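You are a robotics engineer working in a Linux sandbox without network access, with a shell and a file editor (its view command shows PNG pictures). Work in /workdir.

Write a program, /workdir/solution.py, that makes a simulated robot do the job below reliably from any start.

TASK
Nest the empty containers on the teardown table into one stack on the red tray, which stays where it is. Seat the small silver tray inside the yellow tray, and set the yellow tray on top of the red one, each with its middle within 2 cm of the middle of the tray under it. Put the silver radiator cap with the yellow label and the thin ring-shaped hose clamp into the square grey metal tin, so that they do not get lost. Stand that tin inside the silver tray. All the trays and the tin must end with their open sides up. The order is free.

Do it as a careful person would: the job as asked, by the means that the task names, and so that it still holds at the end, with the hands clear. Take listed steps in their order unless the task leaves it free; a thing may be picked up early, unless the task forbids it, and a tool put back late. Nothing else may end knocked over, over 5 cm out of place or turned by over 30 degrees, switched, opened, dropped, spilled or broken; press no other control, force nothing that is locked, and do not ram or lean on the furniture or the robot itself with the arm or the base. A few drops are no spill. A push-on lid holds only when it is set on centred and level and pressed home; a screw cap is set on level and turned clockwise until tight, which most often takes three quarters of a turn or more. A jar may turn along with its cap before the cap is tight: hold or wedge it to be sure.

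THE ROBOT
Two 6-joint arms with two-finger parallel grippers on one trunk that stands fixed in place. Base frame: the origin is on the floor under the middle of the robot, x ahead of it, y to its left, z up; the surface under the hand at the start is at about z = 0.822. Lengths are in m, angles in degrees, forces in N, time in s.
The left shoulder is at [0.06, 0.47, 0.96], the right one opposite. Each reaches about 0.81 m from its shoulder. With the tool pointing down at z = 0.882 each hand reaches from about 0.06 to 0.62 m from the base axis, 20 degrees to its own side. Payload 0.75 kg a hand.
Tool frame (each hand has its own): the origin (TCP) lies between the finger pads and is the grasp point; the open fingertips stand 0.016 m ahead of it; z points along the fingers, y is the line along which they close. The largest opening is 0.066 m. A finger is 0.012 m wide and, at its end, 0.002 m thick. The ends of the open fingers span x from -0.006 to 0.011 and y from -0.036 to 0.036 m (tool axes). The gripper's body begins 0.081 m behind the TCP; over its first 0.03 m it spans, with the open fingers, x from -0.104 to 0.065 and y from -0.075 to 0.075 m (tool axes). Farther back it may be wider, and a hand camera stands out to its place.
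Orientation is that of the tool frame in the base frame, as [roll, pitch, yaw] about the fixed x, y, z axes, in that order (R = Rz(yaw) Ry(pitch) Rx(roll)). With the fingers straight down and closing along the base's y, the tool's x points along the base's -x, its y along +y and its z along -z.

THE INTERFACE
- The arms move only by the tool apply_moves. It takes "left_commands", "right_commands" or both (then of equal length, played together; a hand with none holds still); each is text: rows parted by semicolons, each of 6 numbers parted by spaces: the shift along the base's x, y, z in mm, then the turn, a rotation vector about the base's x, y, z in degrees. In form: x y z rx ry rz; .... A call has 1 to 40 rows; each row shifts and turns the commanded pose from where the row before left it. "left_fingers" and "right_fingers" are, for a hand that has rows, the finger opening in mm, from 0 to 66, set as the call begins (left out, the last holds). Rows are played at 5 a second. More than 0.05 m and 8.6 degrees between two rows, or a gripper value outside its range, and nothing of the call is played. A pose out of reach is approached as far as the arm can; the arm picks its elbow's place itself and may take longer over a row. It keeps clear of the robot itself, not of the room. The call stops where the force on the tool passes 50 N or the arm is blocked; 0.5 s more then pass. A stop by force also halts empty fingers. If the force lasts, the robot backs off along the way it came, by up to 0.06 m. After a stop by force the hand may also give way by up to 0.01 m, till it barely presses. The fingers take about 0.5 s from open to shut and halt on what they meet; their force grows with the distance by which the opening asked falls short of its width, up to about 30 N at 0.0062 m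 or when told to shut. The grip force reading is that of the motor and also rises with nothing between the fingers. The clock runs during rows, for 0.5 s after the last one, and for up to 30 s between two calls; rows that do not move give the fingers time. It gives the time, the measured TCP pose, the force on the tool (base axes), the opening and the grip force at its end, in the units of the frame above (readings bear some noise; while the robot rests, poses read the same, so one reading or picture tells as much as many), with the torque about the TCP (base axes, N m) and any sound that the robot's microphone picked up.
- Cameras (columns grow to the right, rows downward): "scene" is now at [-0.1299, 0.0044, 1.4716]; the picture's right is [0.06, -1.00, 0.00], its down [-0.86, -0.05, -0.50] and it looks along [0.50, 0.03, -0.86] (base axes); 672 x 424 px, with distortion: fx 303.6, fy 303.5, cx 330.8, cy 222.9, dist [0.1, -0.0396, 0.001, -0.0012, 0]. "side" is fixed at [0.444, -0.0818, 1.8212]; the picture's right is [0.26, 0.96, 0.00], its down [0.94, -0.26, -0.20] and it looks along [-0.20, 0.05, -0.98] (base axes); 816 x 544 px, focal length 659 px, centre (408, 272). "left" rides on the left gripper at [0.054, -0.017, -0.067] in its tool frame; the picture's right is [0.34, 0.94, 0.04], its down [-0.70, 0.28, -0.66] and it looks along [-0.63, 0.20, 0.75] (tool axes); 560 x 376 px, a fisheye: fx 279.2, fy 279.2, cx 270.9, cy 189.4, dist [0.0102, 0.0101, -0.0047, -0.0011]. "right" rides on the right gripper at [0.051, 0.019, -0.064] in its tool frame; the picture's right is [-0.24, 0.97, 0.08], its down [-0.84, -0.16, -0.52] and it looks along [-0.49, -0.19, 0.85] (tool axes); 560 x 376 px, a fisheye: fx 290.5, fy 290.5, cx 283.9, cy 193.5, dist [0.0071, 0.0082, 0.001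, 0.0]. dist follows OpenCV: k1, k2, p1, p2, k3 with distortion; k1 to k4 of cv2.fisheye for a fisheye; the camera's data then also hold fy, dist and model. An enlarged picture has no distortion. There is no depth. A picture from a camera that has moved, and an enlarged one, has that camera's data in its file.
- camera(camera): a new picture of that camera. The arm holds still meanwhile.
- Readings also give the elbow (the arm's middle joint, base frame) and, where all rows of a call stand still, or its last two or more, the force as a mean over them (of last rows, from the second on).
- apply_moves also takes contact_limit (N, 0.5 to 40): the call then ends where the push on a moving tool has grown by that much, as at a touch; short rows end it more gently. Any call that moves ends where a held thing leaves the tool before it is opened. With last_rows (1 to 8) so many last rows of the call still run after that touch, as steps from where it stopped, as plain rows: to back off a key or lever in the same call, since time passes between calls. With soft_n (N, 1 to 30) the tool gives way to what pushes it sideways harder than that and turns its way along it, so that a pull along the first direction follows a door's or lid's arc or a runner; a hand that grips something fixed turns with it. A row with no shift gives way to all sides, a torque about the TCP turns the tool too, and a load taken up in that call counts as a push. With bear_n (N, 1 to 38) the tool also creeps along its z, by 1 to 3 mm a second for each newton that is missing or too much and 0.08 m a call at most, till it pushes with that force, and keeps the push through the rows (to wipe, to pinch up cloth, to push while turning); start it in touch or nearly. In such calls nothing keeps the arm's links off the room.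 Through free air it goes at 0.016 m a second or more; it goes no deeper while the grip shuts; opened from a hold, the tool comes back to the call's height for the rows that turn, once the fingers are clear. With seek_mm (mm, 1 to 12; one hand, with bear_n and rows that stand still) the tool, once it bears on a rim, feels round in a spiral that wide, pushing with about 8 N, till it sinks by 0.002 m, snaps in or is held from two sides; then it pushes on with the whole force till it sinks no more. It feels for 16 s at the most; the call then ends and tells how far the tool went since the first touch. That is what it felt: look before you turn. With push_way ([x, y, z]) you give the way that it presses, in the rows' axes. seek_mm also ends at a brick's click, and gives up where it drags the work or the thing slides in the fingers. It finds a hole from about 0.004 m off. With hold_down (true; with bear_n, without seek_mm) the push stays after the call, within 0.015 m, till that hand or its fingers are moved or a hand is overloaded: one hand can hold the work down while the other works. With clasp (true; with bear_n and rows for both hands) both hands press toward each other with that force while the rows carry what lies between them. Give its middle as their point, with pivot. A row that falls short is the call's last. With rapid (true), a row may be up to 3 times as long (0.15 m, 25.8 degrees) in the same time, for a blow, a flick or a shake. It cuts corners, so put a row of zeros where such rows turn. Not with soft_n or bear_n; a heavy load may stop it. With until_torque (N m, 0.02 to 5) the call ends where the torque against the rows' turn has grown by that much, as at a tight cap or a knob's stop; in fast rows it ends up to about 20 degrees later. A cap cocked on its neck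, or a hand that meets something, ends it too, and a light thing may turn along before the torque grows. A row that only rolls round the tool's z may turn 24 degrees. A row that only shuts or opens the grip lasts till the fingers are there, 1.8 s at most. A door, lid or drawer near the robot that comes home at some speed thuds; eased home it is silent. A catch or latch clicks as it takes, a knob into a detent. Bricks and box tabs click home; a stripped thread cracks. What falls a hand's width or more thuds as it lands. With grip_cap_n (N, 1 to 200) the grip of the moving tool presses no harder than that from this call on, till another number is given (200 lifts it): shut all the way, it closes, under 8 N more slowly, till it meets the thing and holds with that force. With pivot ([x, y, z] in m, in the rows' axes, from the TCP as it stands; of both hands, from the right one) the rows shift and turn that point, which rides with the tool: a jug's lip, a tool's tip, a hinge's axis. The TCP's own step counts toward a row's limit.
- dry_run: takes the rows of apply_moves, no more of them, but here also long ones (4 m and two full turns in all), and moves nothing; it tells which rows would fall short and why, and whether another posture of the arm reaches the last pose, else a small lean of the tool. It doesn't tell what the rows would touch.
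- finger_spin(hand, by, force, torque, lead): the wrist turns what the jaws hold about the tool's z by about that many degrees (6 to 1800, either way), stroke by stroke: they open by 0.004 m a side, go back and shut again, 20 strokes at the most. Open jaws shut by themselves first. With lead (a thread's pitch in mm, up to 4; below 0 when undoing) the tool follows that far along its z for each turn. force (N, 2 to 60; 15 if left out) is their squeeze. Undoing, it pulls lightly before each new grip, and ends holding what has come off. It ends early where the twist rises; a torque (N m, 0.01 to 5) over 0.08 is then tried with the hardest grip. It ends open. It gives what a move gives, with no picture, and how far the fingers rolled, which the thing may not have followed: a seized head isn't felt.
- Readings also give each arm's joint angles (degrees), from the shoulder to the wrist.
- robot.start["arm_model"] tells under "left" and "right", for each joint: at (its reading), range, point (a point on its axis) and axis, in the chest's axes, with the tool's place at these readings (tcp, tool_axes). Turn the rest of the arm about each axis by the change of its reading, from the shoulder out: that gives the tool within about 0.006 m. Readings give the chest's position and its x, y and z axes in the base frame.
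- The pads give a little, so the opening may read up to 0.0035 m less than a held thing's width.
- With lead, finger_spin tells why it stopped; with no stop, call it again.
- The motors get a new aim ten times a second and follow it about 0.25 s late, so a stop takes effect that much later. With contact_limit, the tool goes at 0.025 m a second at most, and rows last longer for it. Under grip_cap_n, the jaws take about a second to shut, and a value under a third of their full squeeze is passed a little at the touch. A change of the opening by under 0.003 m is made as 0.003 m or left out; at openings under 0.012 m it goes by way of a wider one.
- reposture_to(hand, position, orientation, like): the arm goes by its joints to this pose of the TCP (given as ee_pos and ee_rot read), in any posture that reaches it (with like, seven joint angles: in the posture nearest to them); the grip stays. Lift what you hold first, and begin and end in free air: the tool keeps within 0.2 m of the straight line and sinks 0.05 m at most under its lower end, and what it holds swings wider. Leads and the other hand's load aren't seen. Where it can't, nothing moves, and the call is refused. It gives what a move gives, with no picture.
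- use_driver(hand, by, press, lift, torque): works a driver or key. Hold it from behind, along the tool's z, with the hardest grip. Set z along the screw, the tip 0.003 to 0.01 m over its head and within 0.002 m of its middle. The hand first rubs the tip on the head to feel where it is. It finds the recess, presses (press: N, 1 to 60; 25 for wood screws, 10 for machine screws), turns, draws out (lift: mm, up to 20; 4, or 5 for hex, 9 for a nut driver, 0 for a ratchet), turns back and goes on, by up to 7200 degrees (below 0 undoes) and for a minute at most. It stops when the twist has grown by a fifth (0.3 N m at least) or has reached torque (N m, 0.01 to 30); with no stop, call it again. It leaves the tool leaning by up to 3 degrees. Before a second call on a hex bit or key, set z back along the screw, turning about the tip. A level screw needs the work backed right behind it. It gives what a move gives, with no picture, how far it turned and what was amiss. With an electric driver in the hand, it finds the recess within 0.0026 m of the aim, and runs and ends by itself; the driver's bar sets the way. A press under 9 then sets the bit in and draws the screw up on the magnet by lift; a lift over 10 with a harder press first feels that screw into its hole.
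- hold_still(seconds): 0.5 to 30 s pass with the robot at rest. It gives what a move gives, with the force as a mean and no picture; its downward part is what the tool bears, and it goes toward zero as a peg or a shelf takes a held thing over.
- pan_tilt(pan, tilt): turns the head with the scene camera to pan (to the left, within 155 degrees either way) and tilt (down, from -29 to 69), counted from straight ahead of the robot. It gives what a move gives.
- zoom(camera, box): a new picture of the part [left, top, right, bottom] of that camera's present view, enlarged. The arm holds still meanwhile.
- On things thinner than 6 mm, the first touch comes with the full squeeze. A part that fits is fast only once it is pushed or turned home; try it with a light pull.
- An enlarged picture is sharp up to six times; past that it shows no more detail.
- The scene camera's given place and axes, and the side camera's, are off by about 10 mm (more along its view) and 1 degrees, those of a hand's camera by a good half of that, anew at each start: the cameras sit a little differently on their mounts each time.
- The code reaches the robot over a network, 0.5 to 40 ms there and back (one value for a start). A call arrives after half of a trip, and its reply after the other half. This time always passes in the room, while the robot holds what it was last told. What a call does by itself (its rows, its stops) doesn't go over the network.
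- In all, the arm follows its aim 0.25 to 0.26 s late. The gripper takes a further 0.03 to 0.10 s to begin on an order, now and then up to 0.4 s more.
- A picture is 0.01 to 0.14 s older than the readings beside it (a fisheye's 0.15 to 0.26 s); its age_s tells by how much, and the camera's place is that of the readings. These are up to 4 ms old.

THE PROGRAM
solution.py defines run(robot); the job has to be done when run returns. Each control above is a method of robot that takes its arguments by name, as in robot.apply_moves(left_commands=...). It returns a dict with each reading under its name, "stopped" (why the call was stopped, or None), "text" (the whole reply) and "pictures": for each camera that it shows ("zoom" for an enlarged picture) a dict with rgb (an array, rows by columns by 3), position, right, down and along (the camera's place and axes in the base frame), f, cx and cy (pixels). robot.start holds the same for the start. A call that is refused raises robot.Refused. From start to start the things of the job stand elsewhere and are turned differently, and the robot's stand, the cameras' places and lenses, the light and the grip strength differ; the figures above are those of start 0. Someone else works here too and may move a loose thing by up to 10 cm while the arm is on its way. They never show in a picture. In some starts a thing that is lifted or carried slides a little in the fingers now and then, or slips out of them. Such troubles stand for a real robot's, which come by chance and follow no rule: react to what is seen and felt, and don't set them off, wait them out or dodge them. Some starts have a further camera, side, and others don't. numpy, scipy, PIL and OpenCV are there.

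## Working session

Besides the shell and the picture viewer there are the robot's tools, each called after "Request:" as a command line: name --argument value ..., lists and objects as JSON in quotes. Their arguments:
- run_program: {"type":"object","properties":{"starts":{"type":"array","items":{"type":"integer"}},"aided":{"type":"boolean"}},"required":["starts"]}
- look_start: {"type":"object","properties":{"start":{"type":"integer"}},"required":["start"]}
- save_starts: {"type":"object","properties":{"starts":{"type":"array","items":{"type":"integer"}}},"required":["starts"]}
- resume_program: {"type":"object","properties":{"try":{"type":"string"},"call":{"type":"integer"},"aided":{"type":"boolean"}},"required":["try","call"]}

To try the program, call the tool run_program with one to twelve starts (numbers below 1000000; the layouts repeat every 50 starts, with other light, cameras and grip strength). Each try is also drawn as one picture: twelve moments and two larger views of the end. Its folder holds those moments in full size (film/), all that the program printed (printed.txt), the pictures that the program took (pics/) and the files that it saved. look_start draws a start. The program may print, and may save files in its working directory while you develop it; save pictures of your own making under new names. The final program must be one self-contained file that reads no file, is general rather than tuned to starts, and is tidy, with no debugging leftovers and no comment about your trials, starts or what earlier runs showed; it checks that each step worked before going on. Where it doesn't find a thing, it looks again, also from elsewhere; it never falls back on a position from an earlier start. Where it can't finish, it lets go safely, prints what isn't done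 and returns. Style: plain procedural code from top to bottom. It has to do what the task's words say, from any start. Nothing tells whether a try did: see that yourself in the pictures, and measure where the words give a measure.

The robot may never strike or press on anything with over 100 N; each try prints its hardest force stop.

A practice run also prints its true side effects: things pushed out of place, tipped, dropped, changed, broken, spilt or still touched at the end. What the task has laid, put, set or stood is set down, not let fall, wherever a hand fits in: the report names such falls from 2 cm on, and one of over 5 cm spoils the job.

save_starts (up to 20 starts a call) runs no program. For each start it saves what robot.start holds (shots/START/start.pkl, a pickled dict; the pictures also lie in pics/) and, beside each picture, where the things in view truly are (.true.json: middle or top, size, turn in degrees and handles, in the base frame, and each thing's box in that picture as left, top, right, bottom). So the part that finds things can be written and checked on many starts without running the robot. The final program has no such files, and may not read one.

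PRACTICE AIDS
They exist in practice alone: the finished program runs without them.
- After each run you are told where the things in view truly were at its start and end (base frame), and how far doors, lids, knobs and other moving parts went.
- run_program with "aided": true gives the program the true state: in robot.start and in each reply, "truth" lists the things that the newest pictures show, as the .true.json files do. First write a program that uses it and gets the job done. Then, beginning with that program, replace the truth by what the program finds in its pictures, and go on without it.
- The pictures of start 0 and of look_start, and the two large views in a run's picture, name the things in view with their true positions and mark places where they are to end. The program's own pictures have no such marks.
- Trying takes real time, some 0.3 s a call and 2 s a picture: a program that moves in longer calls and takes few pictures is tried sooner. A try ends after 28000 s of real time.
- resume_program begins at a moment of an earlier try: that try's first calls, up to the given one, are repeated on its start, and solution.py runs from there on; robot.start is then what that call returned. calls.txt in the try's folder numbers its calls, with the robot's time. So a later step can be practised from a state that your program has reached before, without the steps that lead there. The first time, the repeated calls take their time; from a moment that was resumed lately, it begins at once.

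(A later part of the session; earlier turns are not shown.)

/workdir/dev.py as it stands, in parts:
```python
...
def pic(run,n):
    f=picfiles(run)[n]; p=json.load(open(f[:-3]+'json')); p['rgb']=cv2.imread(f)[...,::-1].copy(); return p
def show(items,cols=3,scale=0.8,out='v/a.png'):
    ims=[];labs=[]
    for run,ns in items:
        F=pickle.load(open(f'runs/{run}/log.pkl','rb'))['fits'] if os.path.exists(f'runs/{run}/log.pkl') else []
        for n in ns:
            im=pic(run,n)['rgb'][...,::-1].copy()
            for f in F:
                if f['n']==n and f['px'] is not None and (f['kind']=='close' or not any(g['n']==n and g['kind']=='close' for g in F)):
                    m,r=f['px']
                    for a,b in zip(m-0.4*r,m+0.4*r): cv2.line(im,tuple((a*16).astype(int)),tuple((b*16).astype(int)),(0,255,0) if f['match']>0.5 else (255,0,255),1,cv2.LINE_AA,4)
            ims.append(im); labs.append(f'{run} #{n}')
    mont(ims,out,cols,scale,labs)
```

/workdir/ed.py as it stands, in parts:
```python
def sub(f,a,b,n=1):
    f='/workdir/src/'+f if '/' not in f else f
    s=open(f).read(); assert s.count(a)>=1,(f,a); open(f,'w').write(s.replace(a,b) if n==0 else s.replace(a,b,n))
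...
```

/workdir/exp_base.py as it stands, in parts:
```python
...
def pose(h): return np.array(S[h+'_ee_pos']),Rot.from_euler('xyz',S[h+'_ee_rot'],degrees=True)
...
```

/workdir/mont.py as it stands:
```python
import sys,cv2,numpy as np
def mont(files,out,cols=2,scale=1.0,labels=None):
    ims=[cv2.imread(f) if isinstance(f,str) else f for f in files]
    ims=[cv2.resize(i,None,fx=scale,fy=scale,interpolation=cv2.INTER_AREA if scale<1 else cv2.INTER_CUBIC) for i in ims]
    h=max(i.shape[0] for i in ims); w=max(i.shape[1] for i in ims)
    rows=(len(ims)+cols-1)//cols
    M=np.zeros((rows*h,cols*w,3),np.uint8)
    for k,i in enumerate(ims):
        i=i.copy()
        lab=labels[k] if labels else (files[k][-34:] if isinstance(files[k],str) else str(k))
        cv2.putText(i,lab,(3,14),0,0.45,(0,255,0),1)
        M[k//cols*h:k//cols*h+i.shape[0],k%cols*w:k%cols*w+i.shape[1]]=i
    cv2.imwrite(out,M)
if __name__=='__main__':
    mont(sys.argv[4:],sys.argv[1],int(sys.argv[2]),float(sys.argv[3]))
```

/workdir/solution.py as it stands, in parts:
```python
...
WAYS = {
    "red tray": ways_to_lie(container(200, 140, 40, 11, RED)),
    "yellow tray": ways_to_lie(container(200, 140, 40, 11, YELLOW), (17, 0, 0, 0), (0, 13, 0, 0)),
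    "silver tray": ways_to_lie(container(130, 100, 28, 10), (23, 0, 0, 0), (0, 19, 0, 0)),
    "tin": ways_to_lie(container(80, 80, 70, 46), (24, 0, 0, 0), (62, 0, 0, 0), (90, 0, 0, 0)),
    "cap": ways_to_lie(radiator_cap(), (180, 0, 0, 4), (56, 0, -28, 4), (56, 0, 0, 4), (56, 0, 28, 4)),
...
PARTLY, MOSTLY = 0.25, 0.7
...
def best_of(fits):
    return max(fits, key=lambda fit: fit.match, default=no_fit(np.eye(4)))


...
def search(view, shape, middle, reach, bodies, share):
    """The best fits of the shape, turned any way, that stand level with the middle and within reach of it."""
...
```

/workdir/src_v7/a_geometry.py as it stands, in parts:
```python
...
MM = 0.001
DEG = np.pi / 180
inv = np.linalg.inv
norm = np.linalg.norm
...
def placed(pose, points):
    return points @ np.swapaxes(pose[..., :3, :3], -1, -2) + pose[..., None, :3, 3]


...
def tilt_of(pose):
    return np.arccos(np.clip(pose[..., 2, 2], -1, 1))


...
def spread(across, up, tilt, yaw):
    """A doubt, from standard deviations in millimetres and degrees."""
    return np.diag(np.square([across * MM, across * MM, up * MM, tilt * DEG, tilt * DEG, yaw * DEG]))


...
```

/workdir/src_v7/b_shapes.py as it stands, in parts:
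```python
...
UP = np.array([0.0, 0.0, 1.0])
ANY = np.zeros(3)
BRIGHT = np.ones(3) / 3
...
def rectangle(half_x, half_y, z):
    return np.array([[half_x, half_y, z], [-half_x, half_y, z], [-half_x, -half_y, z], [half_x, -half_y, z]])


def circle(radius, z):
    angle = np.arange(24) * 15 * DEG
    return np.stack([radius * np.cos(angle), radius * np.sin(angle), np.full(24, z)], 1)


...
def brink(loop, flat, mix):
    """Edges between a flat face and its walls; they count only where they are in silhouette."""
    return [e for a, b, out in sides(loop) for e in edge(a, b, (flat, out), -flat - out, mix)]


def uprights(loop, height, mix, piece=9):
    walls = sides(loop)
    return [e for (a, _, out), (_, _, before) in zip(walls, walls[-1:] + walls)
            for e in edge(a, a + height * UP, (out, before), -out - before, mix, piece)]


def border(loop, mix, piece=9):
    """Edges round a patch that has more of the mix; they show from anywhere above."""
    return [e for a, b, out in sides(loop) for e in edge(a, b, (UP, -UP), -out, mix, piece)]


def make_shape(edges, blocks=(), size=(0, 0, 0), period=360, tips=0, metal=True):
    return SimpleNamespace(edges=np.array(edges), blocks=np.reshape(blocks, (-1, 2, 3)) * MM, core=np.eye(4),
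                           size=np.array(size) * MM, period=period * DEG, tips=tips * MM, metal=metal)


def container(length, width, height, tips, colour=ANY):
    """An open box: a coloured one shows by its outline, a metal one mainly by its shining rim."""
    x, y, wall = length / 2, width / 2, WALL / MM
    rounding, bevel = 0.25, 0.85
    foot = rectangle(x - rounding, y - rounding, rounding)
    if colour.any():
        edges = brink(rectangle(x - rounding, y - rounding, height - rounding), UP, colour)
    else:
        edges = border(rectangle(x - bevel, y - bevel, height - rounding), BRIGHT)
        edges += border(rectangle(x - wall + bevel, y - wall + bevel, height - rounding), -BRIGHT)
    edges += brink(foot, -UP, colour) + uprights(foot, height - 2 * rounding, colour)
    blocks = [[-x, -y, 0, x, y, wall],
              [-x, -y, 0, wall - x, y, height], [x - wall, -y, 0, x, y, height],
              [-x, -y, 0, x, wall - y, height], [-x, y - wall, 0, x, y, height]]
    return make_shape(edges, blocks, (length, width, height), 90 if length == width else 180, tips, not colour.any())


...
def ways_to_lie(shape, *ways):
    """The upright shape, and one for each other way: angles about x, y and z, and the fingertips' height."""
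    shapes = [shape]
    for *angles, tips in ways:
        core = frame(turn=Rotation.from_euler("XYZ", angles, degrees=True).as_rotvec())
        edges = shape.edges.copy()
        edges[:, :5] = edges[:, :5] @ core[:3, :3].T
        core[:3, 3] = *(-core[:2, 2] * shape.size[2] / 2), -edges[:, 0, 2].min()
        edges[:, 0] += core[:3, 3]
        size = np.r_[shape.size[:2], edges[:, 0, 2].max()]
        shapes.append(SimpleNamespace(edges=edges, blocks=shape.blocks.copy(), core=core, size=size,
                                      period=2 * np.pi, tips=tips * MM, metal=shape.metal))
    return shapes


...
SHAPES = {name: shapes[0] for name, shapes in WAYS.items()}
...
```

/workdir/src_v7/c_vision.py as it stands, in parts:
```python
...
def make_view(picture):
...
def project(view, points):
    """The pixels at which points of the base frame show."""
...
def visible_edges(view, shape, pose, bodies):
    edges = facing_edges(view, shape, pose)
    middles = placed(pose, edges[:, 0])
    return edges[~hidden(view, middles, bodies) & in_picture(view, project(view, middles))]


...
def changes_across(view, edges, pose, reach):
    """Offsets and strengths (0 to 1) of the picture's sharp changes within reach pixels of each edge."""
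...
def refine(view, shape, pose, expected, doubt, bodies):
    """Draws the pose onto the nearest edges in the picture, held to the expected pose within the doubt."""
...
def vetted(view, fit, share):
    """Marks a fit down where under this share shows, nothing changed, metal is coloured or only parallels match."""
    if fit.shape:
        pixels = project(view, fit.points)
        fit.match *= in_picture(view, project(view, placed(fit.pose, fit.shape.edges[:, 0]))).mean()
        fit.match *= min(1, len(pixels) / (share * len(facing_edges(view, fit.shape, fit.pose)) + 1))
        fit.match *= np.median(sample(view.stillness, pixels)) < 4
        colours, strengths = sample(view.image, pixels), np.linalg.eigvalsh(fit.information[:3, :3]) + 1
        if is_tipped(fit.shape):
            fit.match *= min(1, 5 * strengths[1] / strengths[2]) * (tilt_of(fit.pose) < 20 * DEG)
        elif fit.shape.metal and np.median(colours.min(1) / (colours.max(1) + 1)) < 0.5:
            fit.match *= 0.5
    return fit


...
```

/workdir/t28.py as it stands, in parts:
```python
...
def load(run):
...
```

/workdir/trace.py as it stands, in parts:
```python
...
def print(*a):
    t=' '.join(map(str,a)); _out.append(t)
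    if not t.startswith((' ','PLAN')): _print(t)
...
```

```bash
cd /workdir && grep -v "^   " runs/025_start40/trace.txt | sed 's/  */ /g' | cut -c1-140; grep -n "TEXT" runs/025_start40/trace.txt | cut -c1-200; grep "^PLAN\|^[a-z]" runs/025_start30/trace.txt | sed 's/  */ /g' | cut -c1-140
```

```text
 #9 fit red tray m0.82 w0 [519.5 -86.8 826.4] yaw 178.8 tilt 0.4 from guess [-0.2 -0.4 -0.4 -0.2 -0.2 0.0]
 #10 fit yellow tray m0.87 w1 [500.0 175.6 810.9] yaw -89.7 tilt 17.3 from guess [ -12.7 -0.4 -16.7 -27.2 1.5 -177.9]
 #11 fit silver tray m0.73 w0 [351.5 -35.6 825.3] yaw 86.0 tilt 0.7 from guess [ 1.3 -0.4 -2.0 -0.0 -0.1 -0.0]
 #12 fit tin m0.52 w0 [ 521.5 -360.2 821.1] yaw 64.6 tilt 1.5 from guess [-3.9 1.5 2.7 -0.2 -0.1 -0.3]
 #13 fit tin m0.54 w3 [348.1 -17.4 804.2] yaw 82.3 tilt 5.9 from guess [22.8 -7.4 -4.9 -6.4 -3.7 86.2]
 #14 fit tin m0.51 w2 [ 716.8 -277.8 825.3] yaw 71.9 tilt 5.4 from guess [11.8 -4.6 2.6 2.2 4.0 0.1]
 #15 fit tin m0.35 w2 [509.2 18.5 822.1] yaw -91.1 tilt 1.1 from guess [ 3.7 -0.8 8.7 -1.0 0.1 -90.0]
 #16 fit tin m0.39 w3 [ 635.2 -236.9 823.6] yaw 99.3 tilt 0.9 from guess [-10.2 5.2 7.0 -1.2 -1.5 44.8]
 #17 fit tin m0.78 w3 [ 534.3 -364.8 804.0] yaw 65.0 tilt 1.8 from guess [25.5 -9.9 -6.2 -2.1 -8.6 1.4]
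 #18 fit cap m0.69 w0 [ 289.4 -362.9 821.3] yaw 112.5 tilt 1.1 from guess [ 3.5 -3.3 -5.7 0.3 -0.7 0.1]
 #19 fit clamp m0.80 w0 [ 311.3 -184.7 821.9] yaw 60.1 tilt 0.9 from guess [-0.2 -0.1 -0.4 0.3 -0.6 0.9]
PLAN cap right -> tin lean 0 cost 0.1 carry 32-103 grip [-4.4 0.0 27.0] goal [ 511.9 -355.5 873.0] yaw 110 0s
 #41 fit tin m0.53 w0 [ 524.9 -364.1 804.5] yaw 64.6 tilt 1.9 from guess [ 13.0 -8.6 -23.5 -0.3 1.9 -0.4]
 #42 fit silver tray m0.73 w0 [352.6 -35.7 828.1] yaw 85.9 tilt 2.5 from guess [-0.1 -0.1 0.1 1.4 2.1 -0.1]
 #43 fit yellow tray m0.87 w1 [523.3 176.4 809.9] yaw 90.3 tilt 14.1 from guess [ 10.5 0.5 -18.1 -22.0 -2.5 178.4]
 #44 fit red tray m0.89 w0 [514.4 -86.1 828.0] yaw 178.8 tilt 3.0 from guess [-0.1 0.0 0.0 1.4 2.7 -0.0]
 #45 fit clamp m0.80 w0 [ 309.8 -184.1 828.1] yaw 60.1 tilt 2.0 from guess [-0.1 0.0 0.1 1.0 1.8 0.0]
PLAN clamp right -> tin lean 7 cost 0.6 carry 32-103 grip [ 2.4 0.0 19.4] goal [ 504.7 -350.8 873.0] yaw 20 0s
 #71 fit tin m0.65 w2 [ 508.8 -360.0 794.3] yaw 63.9 tilt 13.4 from guess [ 4.1 -9.2 -33.6 4.3 12.7 -0.9]
 #72 fit silver tray m0.72 w0 [352.7 -35.6 828.1] yaw 86.0 tilt 2.6 from guess [-1.0 0.7 0.1 1.5 2.1 0.1]
 #73 fit yellow tray m0.87 w1 [523.3 176.4 809.9] yaw 90.3 tilt 14.1 from guess [ 10.6 0.5 -18.1 0.1 -17.0 -0.5]
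 #74 fit red tray m0.89 w0 [514.4 -86.1 828.0] yaw 178.8 tilt 3.0 from guess [-0.0 -0.0 0.0 -0.0 -0.0 0.0]
PLAN yellow tray left -> red tray lean 28 cost 2.5 carry 33-78 grip [-98.2 3.6 27.2] goal [516.2 -87.1 867.7] yaw -11 0s
 #123 fit tin m0.65 w0 [ 489.9 -349.6 835.4] yaw 64.0 tilt 75.5 from guess [ 0.6 -0.4 -0.6 0.1 0.2 0.1]
 #124 fit silver tray m0.72 w0 [352.7 -35.6 828.0] yaw 86.0 tilt 2.6 from guess [-1.1 0.7 0.1 1.5 2.1 0.0]
 #125 fit yellow tray m0.89 w0 [517.3 -85.3 862.3] yaw -11.3 tilt 3.0 from guess [ 1.0 1.3 -1.4 0.4 1.3 -0.2]
 #126 fit red tray m0.58 w0 [514.9 -86.1 827.5] yaw 178.9 tilt 3.0 from guess [ 0.5 -0.0 -0.5 0.2 -0.1 0.0]
PLAN silver tray right -> yellow tray lean 21 cost 1.4 carry 112-112 grip [63.2 1.6 26.5] goal [517.5 -85.4 866.3] yaw 169 0s
the silver tray has slid in the fingers
 #171 fit tin m0.66 w0 [ 490.4 -349.9 835.0] yaw 64.0 tilt 75.7 from guess [ 0.5 -0.3 -0.5 0.1 0.2 -0.0]
 #172 fit silver tray m0.74 w0 [351.7 -36.2 827.8] yaw 85.4 tilt 2.6 from guess [ -1.0 1.2 -12.3 1.4 1.9 0.3]
 #176 fit silver tray m0.73 w0 [351.2 -36.3 828.4] yaw 85.4 tilt 2.6 from guess [ 0.3 -0.2 -0.8 0.1 0.1 0.1]
 #177 fit yellow tray m0.89 w0 [517.2 -85.3 862.4] yaw -11.3 tilt 3.0 from guess [-0.1 -0.0 0.0 0.0 0.0 -0.0]
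 #178 fit red tray m0.60 w0 [515.0 -86.1 827.5] yaw 178.9 tilt 3.0 from guess [ 0.1 -0.0 -0.0 -0.0 -0.0 0.0]
PLAN silver tray right -> yellow tray lean 7 cost 1.8 carry 112-112 grip [-63.2 -6.3 25.3] goal [517.4 -85.4 866.4] yaw -11 0s
 #220 fit tin m0.66 w0 [ 490.6 -350.0 834.7] yaw 64.0 tilt 75.8 from guess [ 0.3 -0.1 -0.2 0.0 0.1 0.0]
 #221 fit silver tray m0.81 w0 [514.9 -84.8 864.6] yaw -10.9 tilt 2.7 from guess [ 0.0 0.8 -2.6 0.5 -0.9 0.1]
 #222 fit yellow tray m0.89 w0 [517.1 -85.3 862.5] yaw -11.3 tilt 3.0 from guess [-0.1 -0.0 0.1 0.0 0.0 0.0]
 #223 fit red tray m0.71 w0 [514.7 -86.1 827.8] yaw 178.9 tilt 2.9 from guess [-0.2 -0.0 0.3 -0.1 -0.1 -0.0]
PLAN tin right -> silver tray lean 28 cost 1.8 carry 58-112 grip [-38.5 3.6 62.2] goal [514.4 -85.2 870.4] yaw 79 0s
stopped in row 8 (right hand): the force on the tool passed its limit at 50 N (the readings are from after the stop); the commanded pose is 
 #233 fit tin m0.71 w0 [ 501.2 -353.2 826.5] yaw 63.5 tilt 78.7 from guess [10.6 -3.1 -8.2 0.6 2.9 -0.6]
 #237 fit tin m0.75 w3 [ 533.0 -368.9 788.0] yaw 65.3 tilt 7.6 from guess [ 3.7 -0.6 -12.3 3.6 5.4 -0.4]
 #238 fit silver tray m0.81 w0 [515.0 -84.8 864.6] yaw -10.9 tilt 2.7 from guess [ 0.6 0.4 -1.8 1.3 2.4 -0.0]
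 #239 fit yellow tray m0.89 w0 [517.1 -85.3 862.5] yaw -11.3 tilt 3.0 from guess [ 0.0 -0.0 -0.0 -0.0 0.0 0.0]
 #240 fit red tray m0.71 w0 [514.7 -86.1 827.7] yaw 178.9 tilt 2.8 from guess [ 0.0 0.0 -0.0 -0.0 -0.0 0.0]
 #244 fit clamp m0.20 w0 [ 580.4 -186.7 834.3] yaw 85.9 tilt 2.3 from guess [-3.0 1.4 3.5 -2.2 0.2 0.0]
 #245 fit clamp m0.31 w0 [ 637.9 -241.0 857.6] yaw -153.9 tilt 3.8 from guess [ 14.8 -41.6 27.5 -3.1 2.5 5.3]
 #246 fit clamp m0.26 w0 [ 557.4 -212.7 931.3] yaw 80.8 tilt 11.6 from guess [ 16.3 -28.7 19.2 10.4 -4.7 1.5]
 #247 fit clamp m0.29 w0 [ 501.4 -341.9 867.2] yaw 64.2 tilt 14.6 from guess [-9.6 1.0 1.0 7.0 12.4 -3.2]
 #248 fit clamp m0.34 w0 [ 483.5 -331.9 885.9] yaw -27.7 tilt 15.6 from guess [-19.3 -2.8 -22.8 9.0 13.1 -2.5]
 #249 fit clamp m0.27 w0 [ 600.2 -226.9 893.3] yaw -170.7 tilt 1.6 from guess [ 17.9 -34.1 24.2 1.5 0.2 -3.2]
 #250 fit clamp m0.35 w0 [ 461.9 -318.8 909.7] yaw 63.9 tilt 16.7 from guess [-3.7 1.4 1.5 8.8 14.2 -1.5]
 #254 fit cap m0.33 w0 [ 635.7 -235.0 856.4] yaw 17.4 tilt 1.9 from guess [ 19.9 -35.0 27.4 -2.5 0.7 6.9]
 #255 fit cap m0.28 w2 [ 576.5 -181.2 822.2] yaw -176.8 tilt 6.8 from guess [ -15.8 -12.6 -2.6 -4.7 -9.4 -170.8]
 #256 fit cap m0.23 w2 [ 411.2 -115.4 841.4] yaw 91.1 tilt 8.9 from guess [-19.6 6.0 10.6 8.2 3.5 -0.1]
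 #257 fit cap m0.31 w4 [ 508.5 -338.7 867.4] yaw 71.9 tilt 5.6 from guess [ 3.3 2.3 -1.6 9.7 -5.5 11.0]
 #258 fit cap m0.33 w2 [ 474.1 -324.0 903.4] yaw 59.1 tilt 9.3 from guess [-1.0 -2.3 0.4 -4.8 0.4 -1.2]
 #259 fit cap m0.28 w2 [548.4 193.8 869.2] yaw 86.5 tilt 17.3 from guess [-0.0 -0.6 -1.5 -2.9 2.2 -2.0]
 #260 fit cap m0.28 w2 [505.9 179.9 912.7] yaw 89.9 tilt 10.1 from guess [ -6.7 -7.6 6.3 -12.0 -0.5 5.7]
 #261 fit cap m0.29 w4 [532.3 -36.4 902.0] yaw 157.9 tilt 10.2 from guess [ -0.5 0.5 -1.8 -0.9 -11.3 -10.5]
no plan for tin
Not done: the tin is not in its place at the silver tray
calls 261 pictures 140 cpu 339
271:    TEXT 230 stopped in row 8 (right hand): the force on the tool passed its limit at 50 N (the readings are from after the stop); the commanded pose is now the measured one ['stops so far: 1, the
273:    TEXT 231 None ['stops so far: 1, the hardest at 50 N']
275:    TEXT 232 None ['stops so far: 1, the hardest at 50 N']
PLAN cap right -> tin lean 0 cost 0.2 carry 101-101 grip [ 4.4 0.0 27.0] goal [ 539.1 -237.2 867.8] yaw 51 0s
the cap is not where it was
PLAN cap right -> tin lean 0 cost 0.5 carry 74-101 grip [-4.3 -0.9 27.0] goal [ 538.1 -236.7 867.8] yaw 119 0s
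PLAN clamp right -> tin lean 0 cost 0.6 carry 74-101 grip [ 4.4 0.0 19.0] goal [ 535.4 -239.0 867.8] yaw -40 0s
PLAN yellow tray left -> None lean 7 cost 6.0 carry 60-60 grip [ 2.4 -68.1 27.4] goal [445.6 334.2 822.8] yaw -77 10s
PLAN yellow tray left -> red tray lean 42 cost 5.7 carry 60-101 grip [-98.1 14.0 19.9] goal [530.2 -63.8 863.0] yaw 7 0s
the fingers do not get round the yellow tray
PLAN yellow tray left -> red tray lean 35 cost 4.7 carry 60-101 grip [ 98.1 -12.8 21.6] goal [530.2 -63.8 863.0] yaw -173 0s
stopped in row 14 (left hand): the held thing left the tool; the commanded pose is now the measured one
PLAN yellow tray left -> red tray lean 35 cost 5.7 carry 60-101 grip [ 98.1 -12.8 21.6] goal [530.2 -63.8 863.0] yaw -173 0s
PLAN silver tray right -> None lean 21 cost 3.9 carry 72-115 grip [-1.6 48.0 26.5] goal [ 536.5 -371.6 822.8] yaw 18 5s
PLAN silver tray right -> yellow tray lean 7 cost 0.2 carry 101-115 grip [-63.0 2.4 26.4] goal [528.0 -62.4 868.7] yaw 7 0s
PLAN tin right -> silver tray lean 21 cost 0.4 carry 115-115 grip [ -1.6 -37.8 62.5] goal [524.6 -64.6 872.7] yaw 7 0s
the tin has slid to the fingertips
PLAN tin right -> silver tray lean 21 cost 0.5 carry 115-115 grip [-37.8 -1.6 62.5] goal [524.6 -64.6 872.7] yaw 7 0s
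calls 465 pictures 275 cpu 324
```

View /workdir/runs/025_start40/film.png

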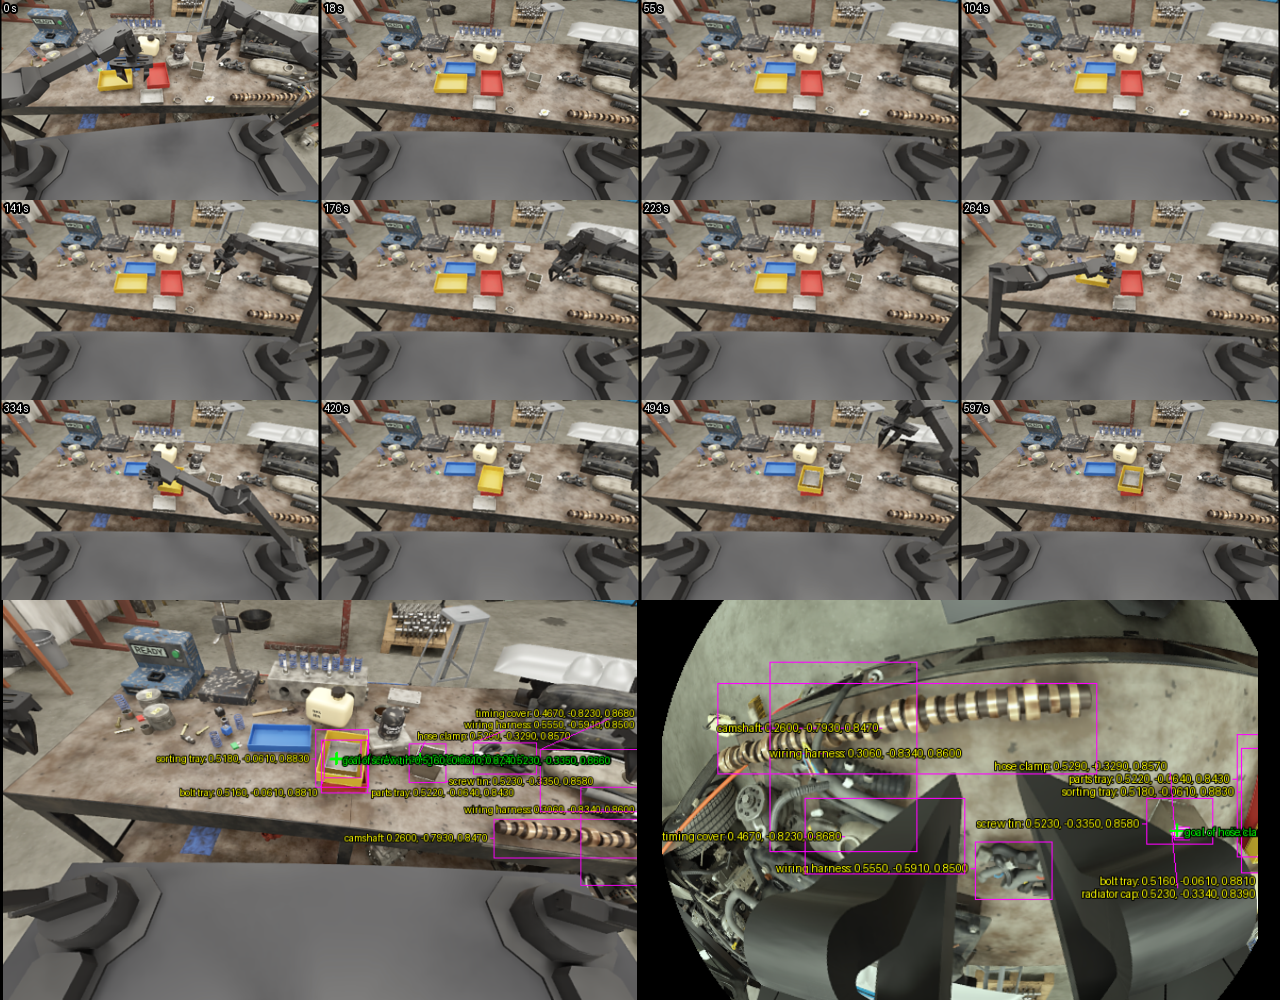

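```bash
cd /workdir && OMP_NUM_THREADS=1 python3 -c "
from dev import *
show([('025_start40',[12,17,71])],3,0.7,'v/b.png')
a=cv2.imread('v/b.png'); b=pic('025_start40',12)['rgb'][...,::-1]; print(b.shape)
b=cv2.resize(b[80:350,190:490],None,fx=2,fy=2,interpolation=cv2.INTER_CUBIC); c=np.zeros((b.shape[0],a.shape[1],3),np.uint8); c[:,:b.shape[1]]=b
cv2.imwrite('v/a.png',np.r_[a,c])"
```

```text
(422, 672, 3)
```

View /workdir/v/a.png

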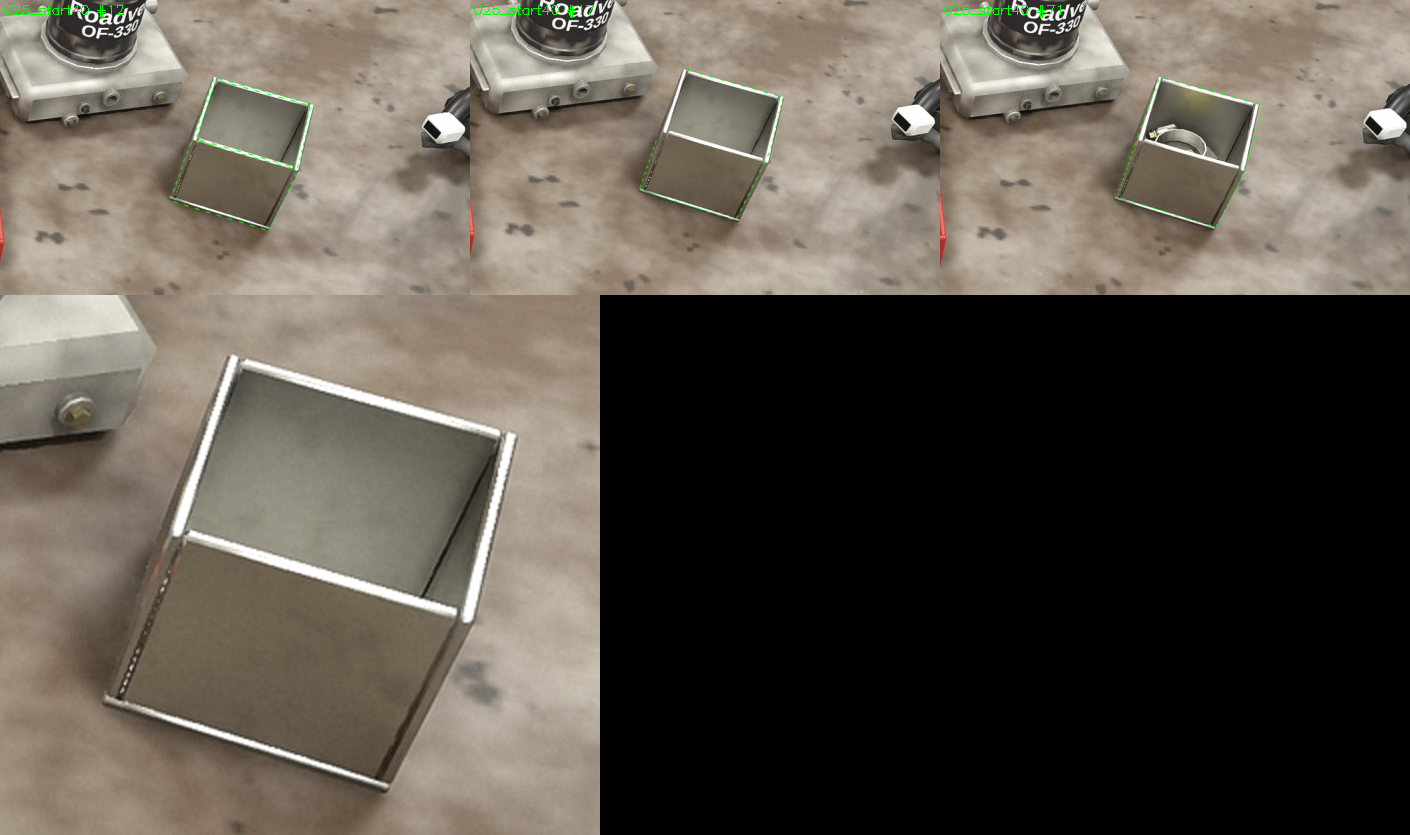

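```bash
cd /workdir && cat > t35.py <<'E'
from dev import *
import re
def cont(length,width,height,bevel):
    x,y,wall=length/2,width/2,4; r=0.25; foot=rectangle(x-r,y-r,r)
    e=border(rectangle(x-bevel,y-bevel,height-r),BRIGHT)+border(rectangle(x-wall+bevel,y-wall+bevel,height-r),-BRIGHT)+brink(foot,-UP,ANY)+uprights(foot,height-2*r,ANY)
    s=container(length,width,height,10); s.edges=np.array(e); return s
B=(1.1,0.85,0.6,0.35,0.1)
S={'tin':[cont(80,80,70,b) for b in B],'silver tray':[cont(130,100,28,b) for b in B]}
seen=set(); out={'tin':[],'silver tray':[]}
for f in sorted(glob.glob('runs/0*/log.pkl'))[::-1]:
    run=f[5:-8]
    if int(run[:3])<15 or run[4:] in seen: continue
    F=pickle.load(open(f,'rb'))['fits']
    if not F: continue
    seen.add(run[4:])
    for name in S:
        g=next((g for g in F if g['name']==name and g['kind']=='close'),None)
        if g is None: continue
        v=make_view(pic(run,g['n'])); v.pose=g['cam']
        p=g['pose'] if tilt_of(g['pose'])<0.1 else g['expected']
        out[name].append((run,[refine(v,s,p,p,spread(8,8,3,3),g['bodies']).match for s in S[name]]))
np.set_printoptions(precision=2)
for name,o in out.items():
    M=np.array([m for _,m in o]); print(name,len(M),'mean',M.mean(0),'min',M.min(0),'p10',np.percentile(M,10,0),'best',M.max(1).min(),M.max(1).mean())
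    for i in np.argsort(M[:,1])[:7]: print('  ',o[i][0],M[i])
E
OMP_NUM_THREADS=1 python3 t35.py
```

```text
tin 53 mean [0.60 0.66 0.64 0.62 0.60] min [0.49 0.52 0.54 0.53 0.49] p10 [0.54 0.60 0.57 0.56 0.54] best 0.598730022566513 0.6760760915797713
   025_start40 [0.49 0.52 0.54 0.54 0.60]
   019_start25 [0.52 0.56 0.55 0.59 0.60]
   023_start67 [0.52 0.59 0.62 0.60 0.60]
   018_start53 [0.54 0.60 0.67 0.68 0.65]
   016_start12 [0.58 0.60 0.57 0.54 0.62]
   017_start75 [0.52 0.60 0.59 0.57 0.60]
   021_start104 [0.54 0.60 0.60 0.53 0.49]
silver tray 53 mean [0.63 0.72 0.64 0.51 0.44] min [0.51 0.64 0.57 0.42 0.34] p10 [0.57 0.67 0.59 0.46 0.38] best 0.647193141499334 0.7191221858820724
   025_start30 [0.51 0.64 0.65 0.49 0.40]
   021_start104 [0.62 0.65 0.60 0.46 0.46]
   017_start75 [0.58 0.65 0.59 0.52 0.45]
   021_start107 [0.52 0.66 0.59 0.51 0.41]
   021_start112 [0.57 0.67 0.60 0.53 0.46]
   017_start65 [0.56 0.67 0.64 0.50 0.42]
   020_start110 [0.57 0.67 0.64 0.57 0.50]
```

```bash
cd /workdir && cat > t36.py <<'E'
from dev import *
ims=[]
for run in ('025_start40','019_start25','023_start67','023_start23'):
    F=pickle.load(open(f'runs/{run}/log.pkl','rb'))['fits']
    g=next(g for g in F if g['name']=='tin' and g['kind']=='close')
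    v=make_view(pic(run,g['n'])); v.pose=g['cam']; s=SHAPES['tin']; p=g['pose']
    e=visible_edges(v,s,p,g['bodies']); m,n,o,st=changes_across(v,e,p,3.1)
    k=(st*np.exp(-.5*(o/2)**2)).argmax(1); o=o[np.arange(len(e)),k]; st=st[np.arange(len(e)),k]
    key=[(tuple(np.round(x[1]/norm(x[1]))),round(x[5][0],1),round(x[0][2]>0.069),tuple(np.round(x[4]))) for x in e]
    print(run,len(e),' | '.join('%d: %.1f/%.2f'%(sum(i:=np.array([q==kk for q in key])),np.median(o[i]),st[i].mean()) for kk in dict.fromkeys(key)))
    c=m.mean(0).astype(int); im=cv2.resize(np.uint8(v.image[c[1]-110:c[1]+150,c[0]-130:c[0]+110,::-1]),None,fx=2.7,fy=2.7,interpolation=cv2.INTER_CUBIC)
    for q in m: cv2.circle(im,tuple(((q-c+[130.5,110.5])*2.7*16-8).astype(int)),24,(0,0,255),-1,cv2.LINE_AA,4)
    ims.append(im)
mont(ims[:2],'v/a.png',2,1.0,['a','b'])
E
OMP_NUM_THREADS=1 python3 t36.py
```

```text
Traceback (most recent call last):
  File "/workdir/t36.py", line 9, in <module>
    key=[(tuple(np.round(x[1]/norm(x[1]))),round(x[5][0],1),round(x[0][2]>0.069),tuple(np.round(x[4]))) for x in e]
                                                            ~~~~~^^^^^^^^^^^^^^^
TypeError: type numpy.bool doesn't define __round__ method
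```

View /workdir/v/a.png

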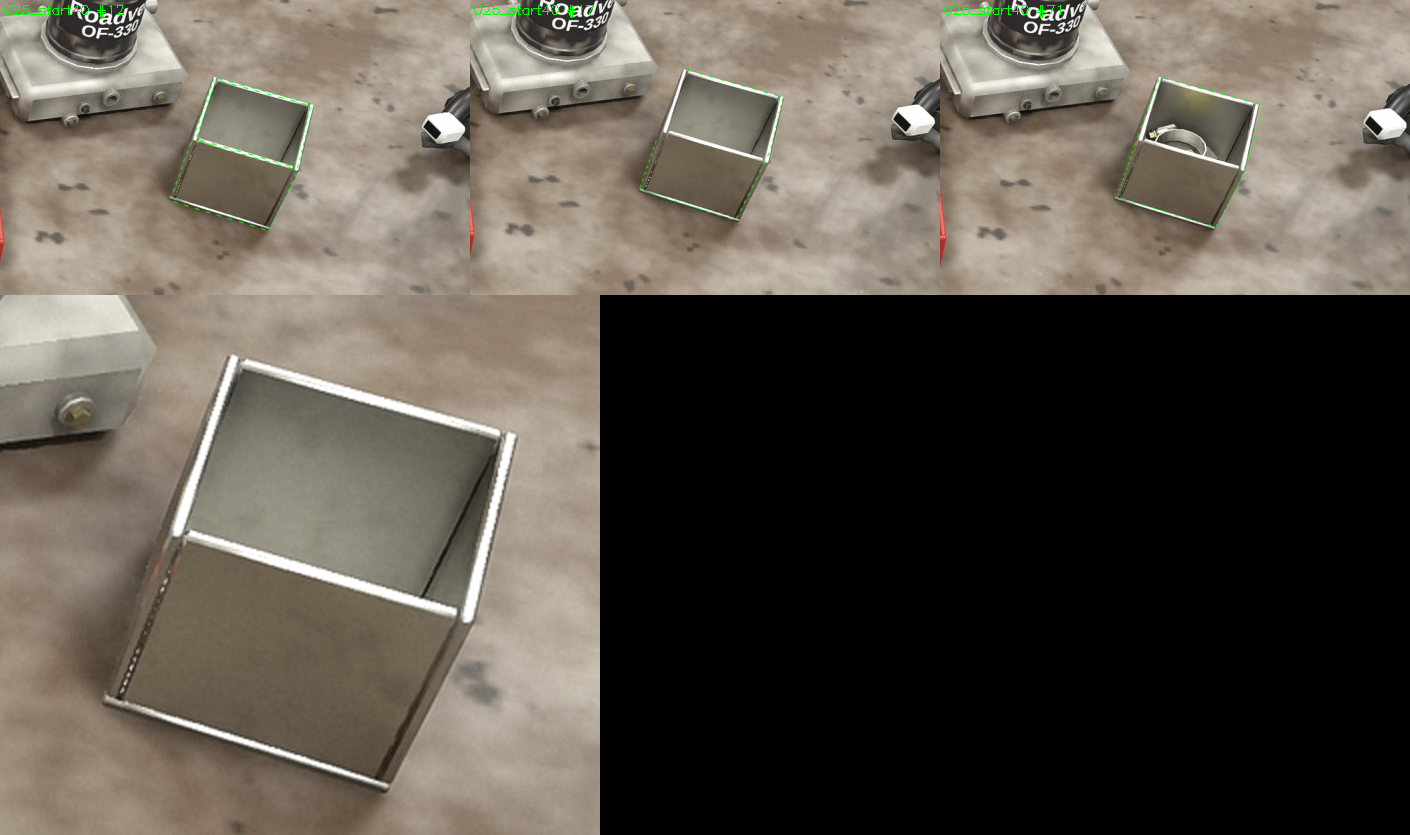

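```bash
cd /workdir && sed -i 's/round(x\[0\]\[2\]>0.069)/bool(x[0][2]>0.069)/' t36.py && OMP_NUM_THREADS=1 python3 t36.py
```

```text
025_start40 93 9: -0.5/0.92 | 9: -0.1/0.92 | 9: -0.1/0.92 | 9: -0.3/0.92 | 8: 1.6/0.92 | 8: -0.3/0.92 | 8: 2.0/0.92 | 8: -0.4/0.92 | 9: 2.8/0.79 | 8: 0.1/0.81 | 8: 0.0/0.92
019_start25 102 9: -1.3/0.91 | 9: -0.4/0.92 | 9: -0.1/0.92 | 9: 1.1/0.92 | 8: 0.1/0.92 | 8: 1.4/0.92 | 8: 1.5/0.92 | 8: 2.0/0.57 | 9: -0.1/0.91 | 9: 0.8/0.91 | 8: -0.2/0.92 | 8: -0.3/0.92
023_start67 102 9: -0.4/0.92 | 9: -0.5/0.92 | 9: 0.1/0.92 | 9: -0.2/0.92 | 8: -0.0/0.92 | 8: 0.6/0.92 | 8: 0.8/0.92 | 8: 0.8/0.91 | 9: 1.0/0.89 | 9: 0.9/0.92 | 8: -0.7/0.92 | 8: -0.4/0.92
023_start23 102 9: -0.3/0.92 | 9: -0.0/0.92 | 9: 0.3/0.92 | 9: -0.0/0.92 | 8: 1.9/0.92 | 8: -0.5/0.92 | 8: 2.6/0.92 | 8: -0.1/0.92 | 9: 0.1/0.49 | 9: 0.0/0.91 | 8: 0.1/0.92 | 8: -0.3/0.92
```

```bash
cd /workdir && cat > /tmp/e.py <<'E'
from ed import *
sub('b_shapes.py','''def make_shape(edges, blocks=(), size=(0, 0, 0), period=360, tips=0, metal=True):
    return SimpleNamespace(edges=np.array(edges), blocks=np.reshape(blocks, (-1, 2, 3)) * MM, core=np.eye(4),
                           size=np.array(size) * MM, period=period * DEG, tips=tips * MM, metal=metal)
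''','''def make_shape(edges, blocks=(), size=(0, 0, 0), period=360, tips=0, metal=True, hollow=False):
    return SimpleNamespace(edges=np.array(edges), blocks=np.reshape(blocks, (-1, 2, 3)) * MM, core=np.eye(4),
                           size=np.array(size) * MM, period=period * DEG, tips=tips * MM, metal=metal, hollow=hollow)
''')
sub('b_shapes.py','''    return make_shape(edges, blocks, (length, width, height), 90 if length == width else 180, tips, not colour.any())
''','''    period = 90 if length == width else 180
    return make_shape(edges, blocks, (length, width, height), period, tips, metal=not colour.any(), hollow=True)
''')
sub('b_shapes.py','''period=2 * np.pi, tips=tips * MM, metal=shape.metal))''','''period=2 * np.pi, tips=tips * MM, metal=shape.metal, hollow=shape.hollow))''')
sub('c_vision.py','''    """Marks a fit down where under this share shows, nothing changed, metal is coloured or only parallels match."""
    if fit.shape:
        pixels = project(view, fit.points)
''','''    """Marks a fit down where it may well be a chance likeness.

    That is where a container hides its open side, under this share of the thing shows, the picture
    has not changed, only parallel edges match, or metal looks coloured.
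    """
    if fit.shape:
        pixels, eye = project(view, fit.points), (inv(fit.pose @ fit.shape.core) @ view.pose)[:3, 3]
        fit.match *= not fit.shape.hollow or eye[2] > 0.25 * norm(eye)
''')
E
PYTHONPATH=. python3 /tmp/e.py && sh build.sh && cat t20.py t31.py; ls shots | wc -l
```

```text
1503 solution.py
# offline survey from a recorded run -> jobs/<layout>.pkl
from dev import *
RUNS={**{s:'009' for s in (0,2,4,9,14,15)},**{s:'011' for s in (1,3,5,18,19)},**{s:'012' for s in (7,16,20,21,22)},**{s:'013' for s in (17,23,24,26)},**{s:'014' for s in (6,8,10,11,12,13,25,27,28,29)}}
class Fake:
    def __init__(s,run):
        s.run=run; L=pickle.load(open(f'runs/{run}/log.pkl','rb')); s.start=L['start']; s.rec=L['rec']
        s.first=next(i for i,r in enumerate(s.rec) if r[0]=='camera')
        s.last=next((i for i,r in enumerate(s.rec) if i>s.first and r[0]=='apply_moves'),len(s.rec))
        s.readings=dict(s.start)
        for r in s.rec[:s.first]: s.readings.update({k:v for k,v in r[2].items() if k!='pictures'})
    def pan_tilt(s,**k): pass
    def camera(s,camera): return {'pictures':{'scene':pic(s.run,s.first+1)}}
    def zoom(s,camera,box):
        i=min((i for i in range(s.first,s.last) if s.rec[i][0]=='zoom'),key=lambda i:abs(np.subtract(s.rec[i][1]['box'],box)).sum())
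        return {'pictures':{'zoom':pic(s.run,i+1)}}
def mk(run):
    r=Fake(run)
    job=SimpleNamespace(robot=r, readings=r.readings, table=TABLE_GUESS, levelling=np.eye(4), first_views=[],poses={}, in_tin={}, lost=[], fallen=set(), relays=[], setbacks=[], failed_grips={name: [] for name in BASES},hands=[make_hand(r.start, name) for name in ("left", "right")])
    aim_head(job,0,50); survey(job); return job
if __name__=='__main__':
    s=sys.argv[1]; run=s if '_' in s else f'{RUNS[int(s)]}_start{s}'; t=time.time(); job=mk(run)
    os.makedirs('jobs',exist_ok=True)
    cells=(grid(MAP_X,MAP_Y)+job.table*UP).reshape(len(MAP_X),len(MAP_Y),3); top=np.zeros(cells.shape,np.float32)
    for v in job.first_views:
        px=project(v,cells); top=np.where(in_picture(v,px)[...,None],sample(v.image,px),top)
    job.top=np.uint8(top); del job.robot,job.first_views,job.scene; job.readings.pop('pictures',None)
    pickle.dump((job,WAYS,{n:next(i for i,w in enumerate(WAYS[n]) if w is SHAPES[n]) for n in SHAPES}),open(f'jobs/{run.split("start")[1]}.pkl','wb'))
    print(run,len(job.poses),'%.0fs'%(time.time()-t))
# offline look_around after the k-th trouble of a run
from t20 import *
import re,dev
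run,pat,name=sys.argv[1:4]; t=open(f'runs/{run}/trace.txt').read(); n0=int(re.search(r'#(\d+) fit',t[re.search(pat,t).end():])[1])
job=mk(run); r=job.robot; L=pickle.load(open(f'runs/{run}/log.pkl','rb'))
while r.rec[n0-2][0]=='zoom': n0-=1
r.first=n0-1; r.last=next((i for i,x in enumerate(r.rec) if i>r.first and x[0]=='apply_moves'),len(r.rec))
job.poses=dict(L['views'][n0]['poses']); job.in_tin={p:name!='tin' for p in PARTS if p not in job.poses}; job.setbacks=[name]
cf=dev.close_fit; print('\n==',run,n0)
def f(job,name,shape,guess,share):
    v,x=cf(job,name,shape,guess,share); print(name[:3],'%.2f'%x.match,'w%d'%([s is x.shape for s in WAYS[name]].index(True) if x.shape else -1),*((x.pose[:3,3]/MM).astype(int) if x.match>0.45 else ()),end='; '); return v,x
dev.close_fit=f; dev.search_from_hands=lambda job,name: print('HANDS',name)
look_around(job); print('\n',job.in_tin,[n for n in BASES if is_done(job,n)])
30
```

```bash
cd /workdir && grep -c hollow solution.py && cat > t37.py <<'E'
# the tin's and silver tray's best score for each way, in the first close view of each run
from dev import *
runs=sys.argv[1:]
for run in runs:
    F=pickle.load(open(f'runs/{run}/log.pkl','rb'))['fits']; o=[]
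    for name in ('tin','silver tray'):
        g=next(g for g in F if g['name']==name and g['kind']=='close')
        v=make_view(pic(run,g['n'])); v.pose=g['cam']
        for who in (name,'tin') if name!='tin' else (name,):
            o.append(who[:3]+'@'+name[:3])
            for w in WAYS[who]:
                f=best_of(search(v,w,g['expected'][:3,3],0.02,g['bodies'],PARTLY))
                o.append('%.2f/%d'%(f.match,tilt_of(f.pose@w.core)/DEG))
    print(run,*o)
E
(OMP_NUM_THREADS=1 python3 t37.py 025_start40 019_start25 023_start67 018_start53 016_start12 &  OMP_NUM_THREADS=1 python3 t37.py 017_start75 021_start104 025_start30 025_start41 023_start23; wait)
```

```text
5
025_start40 tin@tin 0.52/0 0.46/19 0.36/62 0.18/92 sil@sil 0.73/0 0.52/25 0.48/14 tin@sil 0.31/0 0.51/22 0.41/57 0.38/98
019_start25 tin@tin 0.56/1 0.35/9 0.21/60 0.16/88 sil@sil 0.69/0 0.49/20 0.36/21 tin@sil 0.30/0 0.29/24 0.00/59 0.35/80
023_start67 tin@tin 0.59/2 0.33/14 0.21/64 0.00/89 sil@sil 0.73/1 0.52/19 0.43/14 tin@sil 0.35/0 0.51/22 0.39/57 0.00/89
018_start53 tin@tin 0.60/1 0.36/8 0.23/62 0.00/88 sil@sil 0.70/1 0.46/13 0.38/7 tin@sil 0.34/0 0.35/34 0.00/57 0.09/88
016_start12 tin@tin 0.63/0 0.50/22 0.48/71 0.00/82 sil@sil 0.72/1 0.41/28 0.35/13 tin@sil 0.31/0 0.21/21 0.00/60 0.00/89
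017_start75 tin@tin 0.60/1 0.26/12 0.21/60 0.00/89 sil@sil 0.66/1 0.50/18 0.35/3 tin@sil 0.28/1 0.32/33 0.46/54 0.00/89
021_start104 tin@tin 0.60/0 0.33/16 0.21/64 0.00/90 sil@sil 0.68/0 0.49/24 0.49/17 tin@sil 0.35/1 0.30/21 0.17/63 0.00/89
025_start30 tin@tin 0.62/0 0.44/9 0.23/64 0.15/91 sil@sil 0.64/1 0.45/15 0.44/5 tin@sil 0.30/5 0.30/28 0.25/60 0.13/83
025_start41 tin@tin 0.72/1 0.38/10 0.15/57 0.00/79 sil@sil 0.77/0 0.43/19 0.39/6 tin@sil 0.29/0 0.36/22 0.17/58 0.13/87
023_start23 tin@tin 0.63/0 0.32/13 0.09/60 0.40/94 sil@sil 0.67/0 0.48/18 0.41/14 tin@sil 0.23/1 0.31/20 0.26/58 0.00/81
```

```bash
cd /workdir && cat > t38.py <<'E'
# score variants for true and false fits of the metal containers
from dev import *
def scores(v,f,bodies):
    if not f.shape or not f.match: return np.zeros(4)
    e=visible_edges(v,f.shape,f.pose,bodies); m,n,o,st=changes_across(v,e,f.pose,5)
    ppm=v.focal[0]/norm(placed(f.pose,e[:,0])-v.pose[:3,3],axis=1)*MM
    inner=e[:,5].sum(1)<-0.5; body=~e[:,5].any(1); out=[]
    for gi,gb in ((0,0),(0.6,0),(1.0,0),(1.0,0.8)):
        L=((gi*inner+gb*body)*ppm)[:,None]; d=o-np.clip(o,0,L)
        out.append((st*np.exp(-.5*(d/.7)**2)).max(1).mean())
    out=np.array(out); return out*f.match/out[0]
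seen=set(); runs=[]
for f in sorted(glob.glob('runs/0*/log.pkl'))[::-1]:
    run=f[5:-8]
    if int(run[:3])>=15 and run[4:] not in seen and run[:3]!='022': seen.add(run[4:]); runs.append(run)
R=[]
for run in runs[int(sys.argv[1])::2]:
    F=pickle.load(open(f'runs/{run}/log.pkl','rb'))['fits']; r={}
    for name in ('tin','silver tray'):
        g=next(g for g in F if g['name']==name and g['kind']=='close')
        v=make_view(pic(run,g['n'])); v.pose=g['cam']
        for who in (name,'tin') if name!='tin' else (name,):
            r[who[:3]+'@'+name[:3]]=np.array([np.max([scores(v,f,g['bodies'])*(k==0 or tilt_of(f.pose@w.core)>10*DEG) for f in search(v,w,g['expected'][:3,3],0.02,g['bodies'],PARTLY)],0) for k,w in enumerate(WAYS[who])])
    R.append((run,r))
pickle.dump(R,open(f't38_{sys.argv[1]}.pkl','wb'))
E
(OMP_NUM_THREADS=1 python3 t38.py 0 &  OMP_NUM_THREADS=1 python3 t38.py 1; wait); cat > t39.py <<'E'
import pickle,numpy as np
np.set_printoptions(precision=2,suppress=True)
R=sum((pickle.load(open(f't38_{k}.pkl','rb')) for k in (0,1)),[])
def s(n,M): M=np.array(M); print(n.ljust(18),'min',M.min(0),'mean',M.mean(0),'sd',M.std(0),'max',M.max(0))
for k in ('tin@tin','sil@sil'):
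    s(k+' true',[r[k][0] for _,r in R]); s(k+' tipped',[r[k][1:].max(0) for _,r in R]); s(k+' gap',[r[k][0]-r[k][1:].max(0) for _,r in R])
s('tin@sil up',[r['tin@sil'][0] for _,r in R]); s('tin@sil any',[r['tin@sil'].max(0) for _,r in R])
E
python3 t39.py
```

```text
tin@tin true       min [0.52 0.59 0.63 0.7 ] mean [0.66 0.71 0.74 0.77] sd [0.05 0.04 0.03 0.03] max [0.75 0.78 0.8  0.83]
tin@tin tipped     min [0.25 0.26 0.27 0.31] mean [0.4  0.44 0.46 0.5 ] sd [0.08 0.08 0.08 0.08] max [0.54 0.58 0.6  0.64]
tin@tin gap        min [0.06 0.07 0.1  0.13] mean [0.26 0.27 0.28 0.28] sd [0.07 0.08 0.08 0.09] max [0.39 0.43 0.46 0.5 ]
sil@sil true       min [0.64 0.69 0.69 0.72] mean [0.72 0.75 0.75 0.79] sd [0.04 0.04 0.04 0.03] max [0.81 0.83 0.83 0.84]
sil@sil tipped     min [0.38 0.39 0.4  0.44] mean [0.47 0.5  0.51 0.54] sd [0.05 0.05 0.05 0.06] max [0.57 0.59 0.59 0.66]
sil@sil gap        min [0.12 0.11 0.11 0.12] mean [0.25 0.25 0.24 0.25] sd [0.07 0.06 0.07 0.06] max [0.41 0.4  0.4  0.38]
tin@sil up         min [0.17 0.2  0.21 0.24] mean [0.3  0.31 0.31 0.34] sd [0.04 0.04 0.04 0.04] max [0.36 0.39 0.4  0.4 ]
tin@sil any        min [0.27 0.29 0.29 0.32] mean [0.36 0.37 0.38 0.41] sd [0.06 0.05 0.05 0.05] max [0.51 0.52 0.52 0.53]
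```

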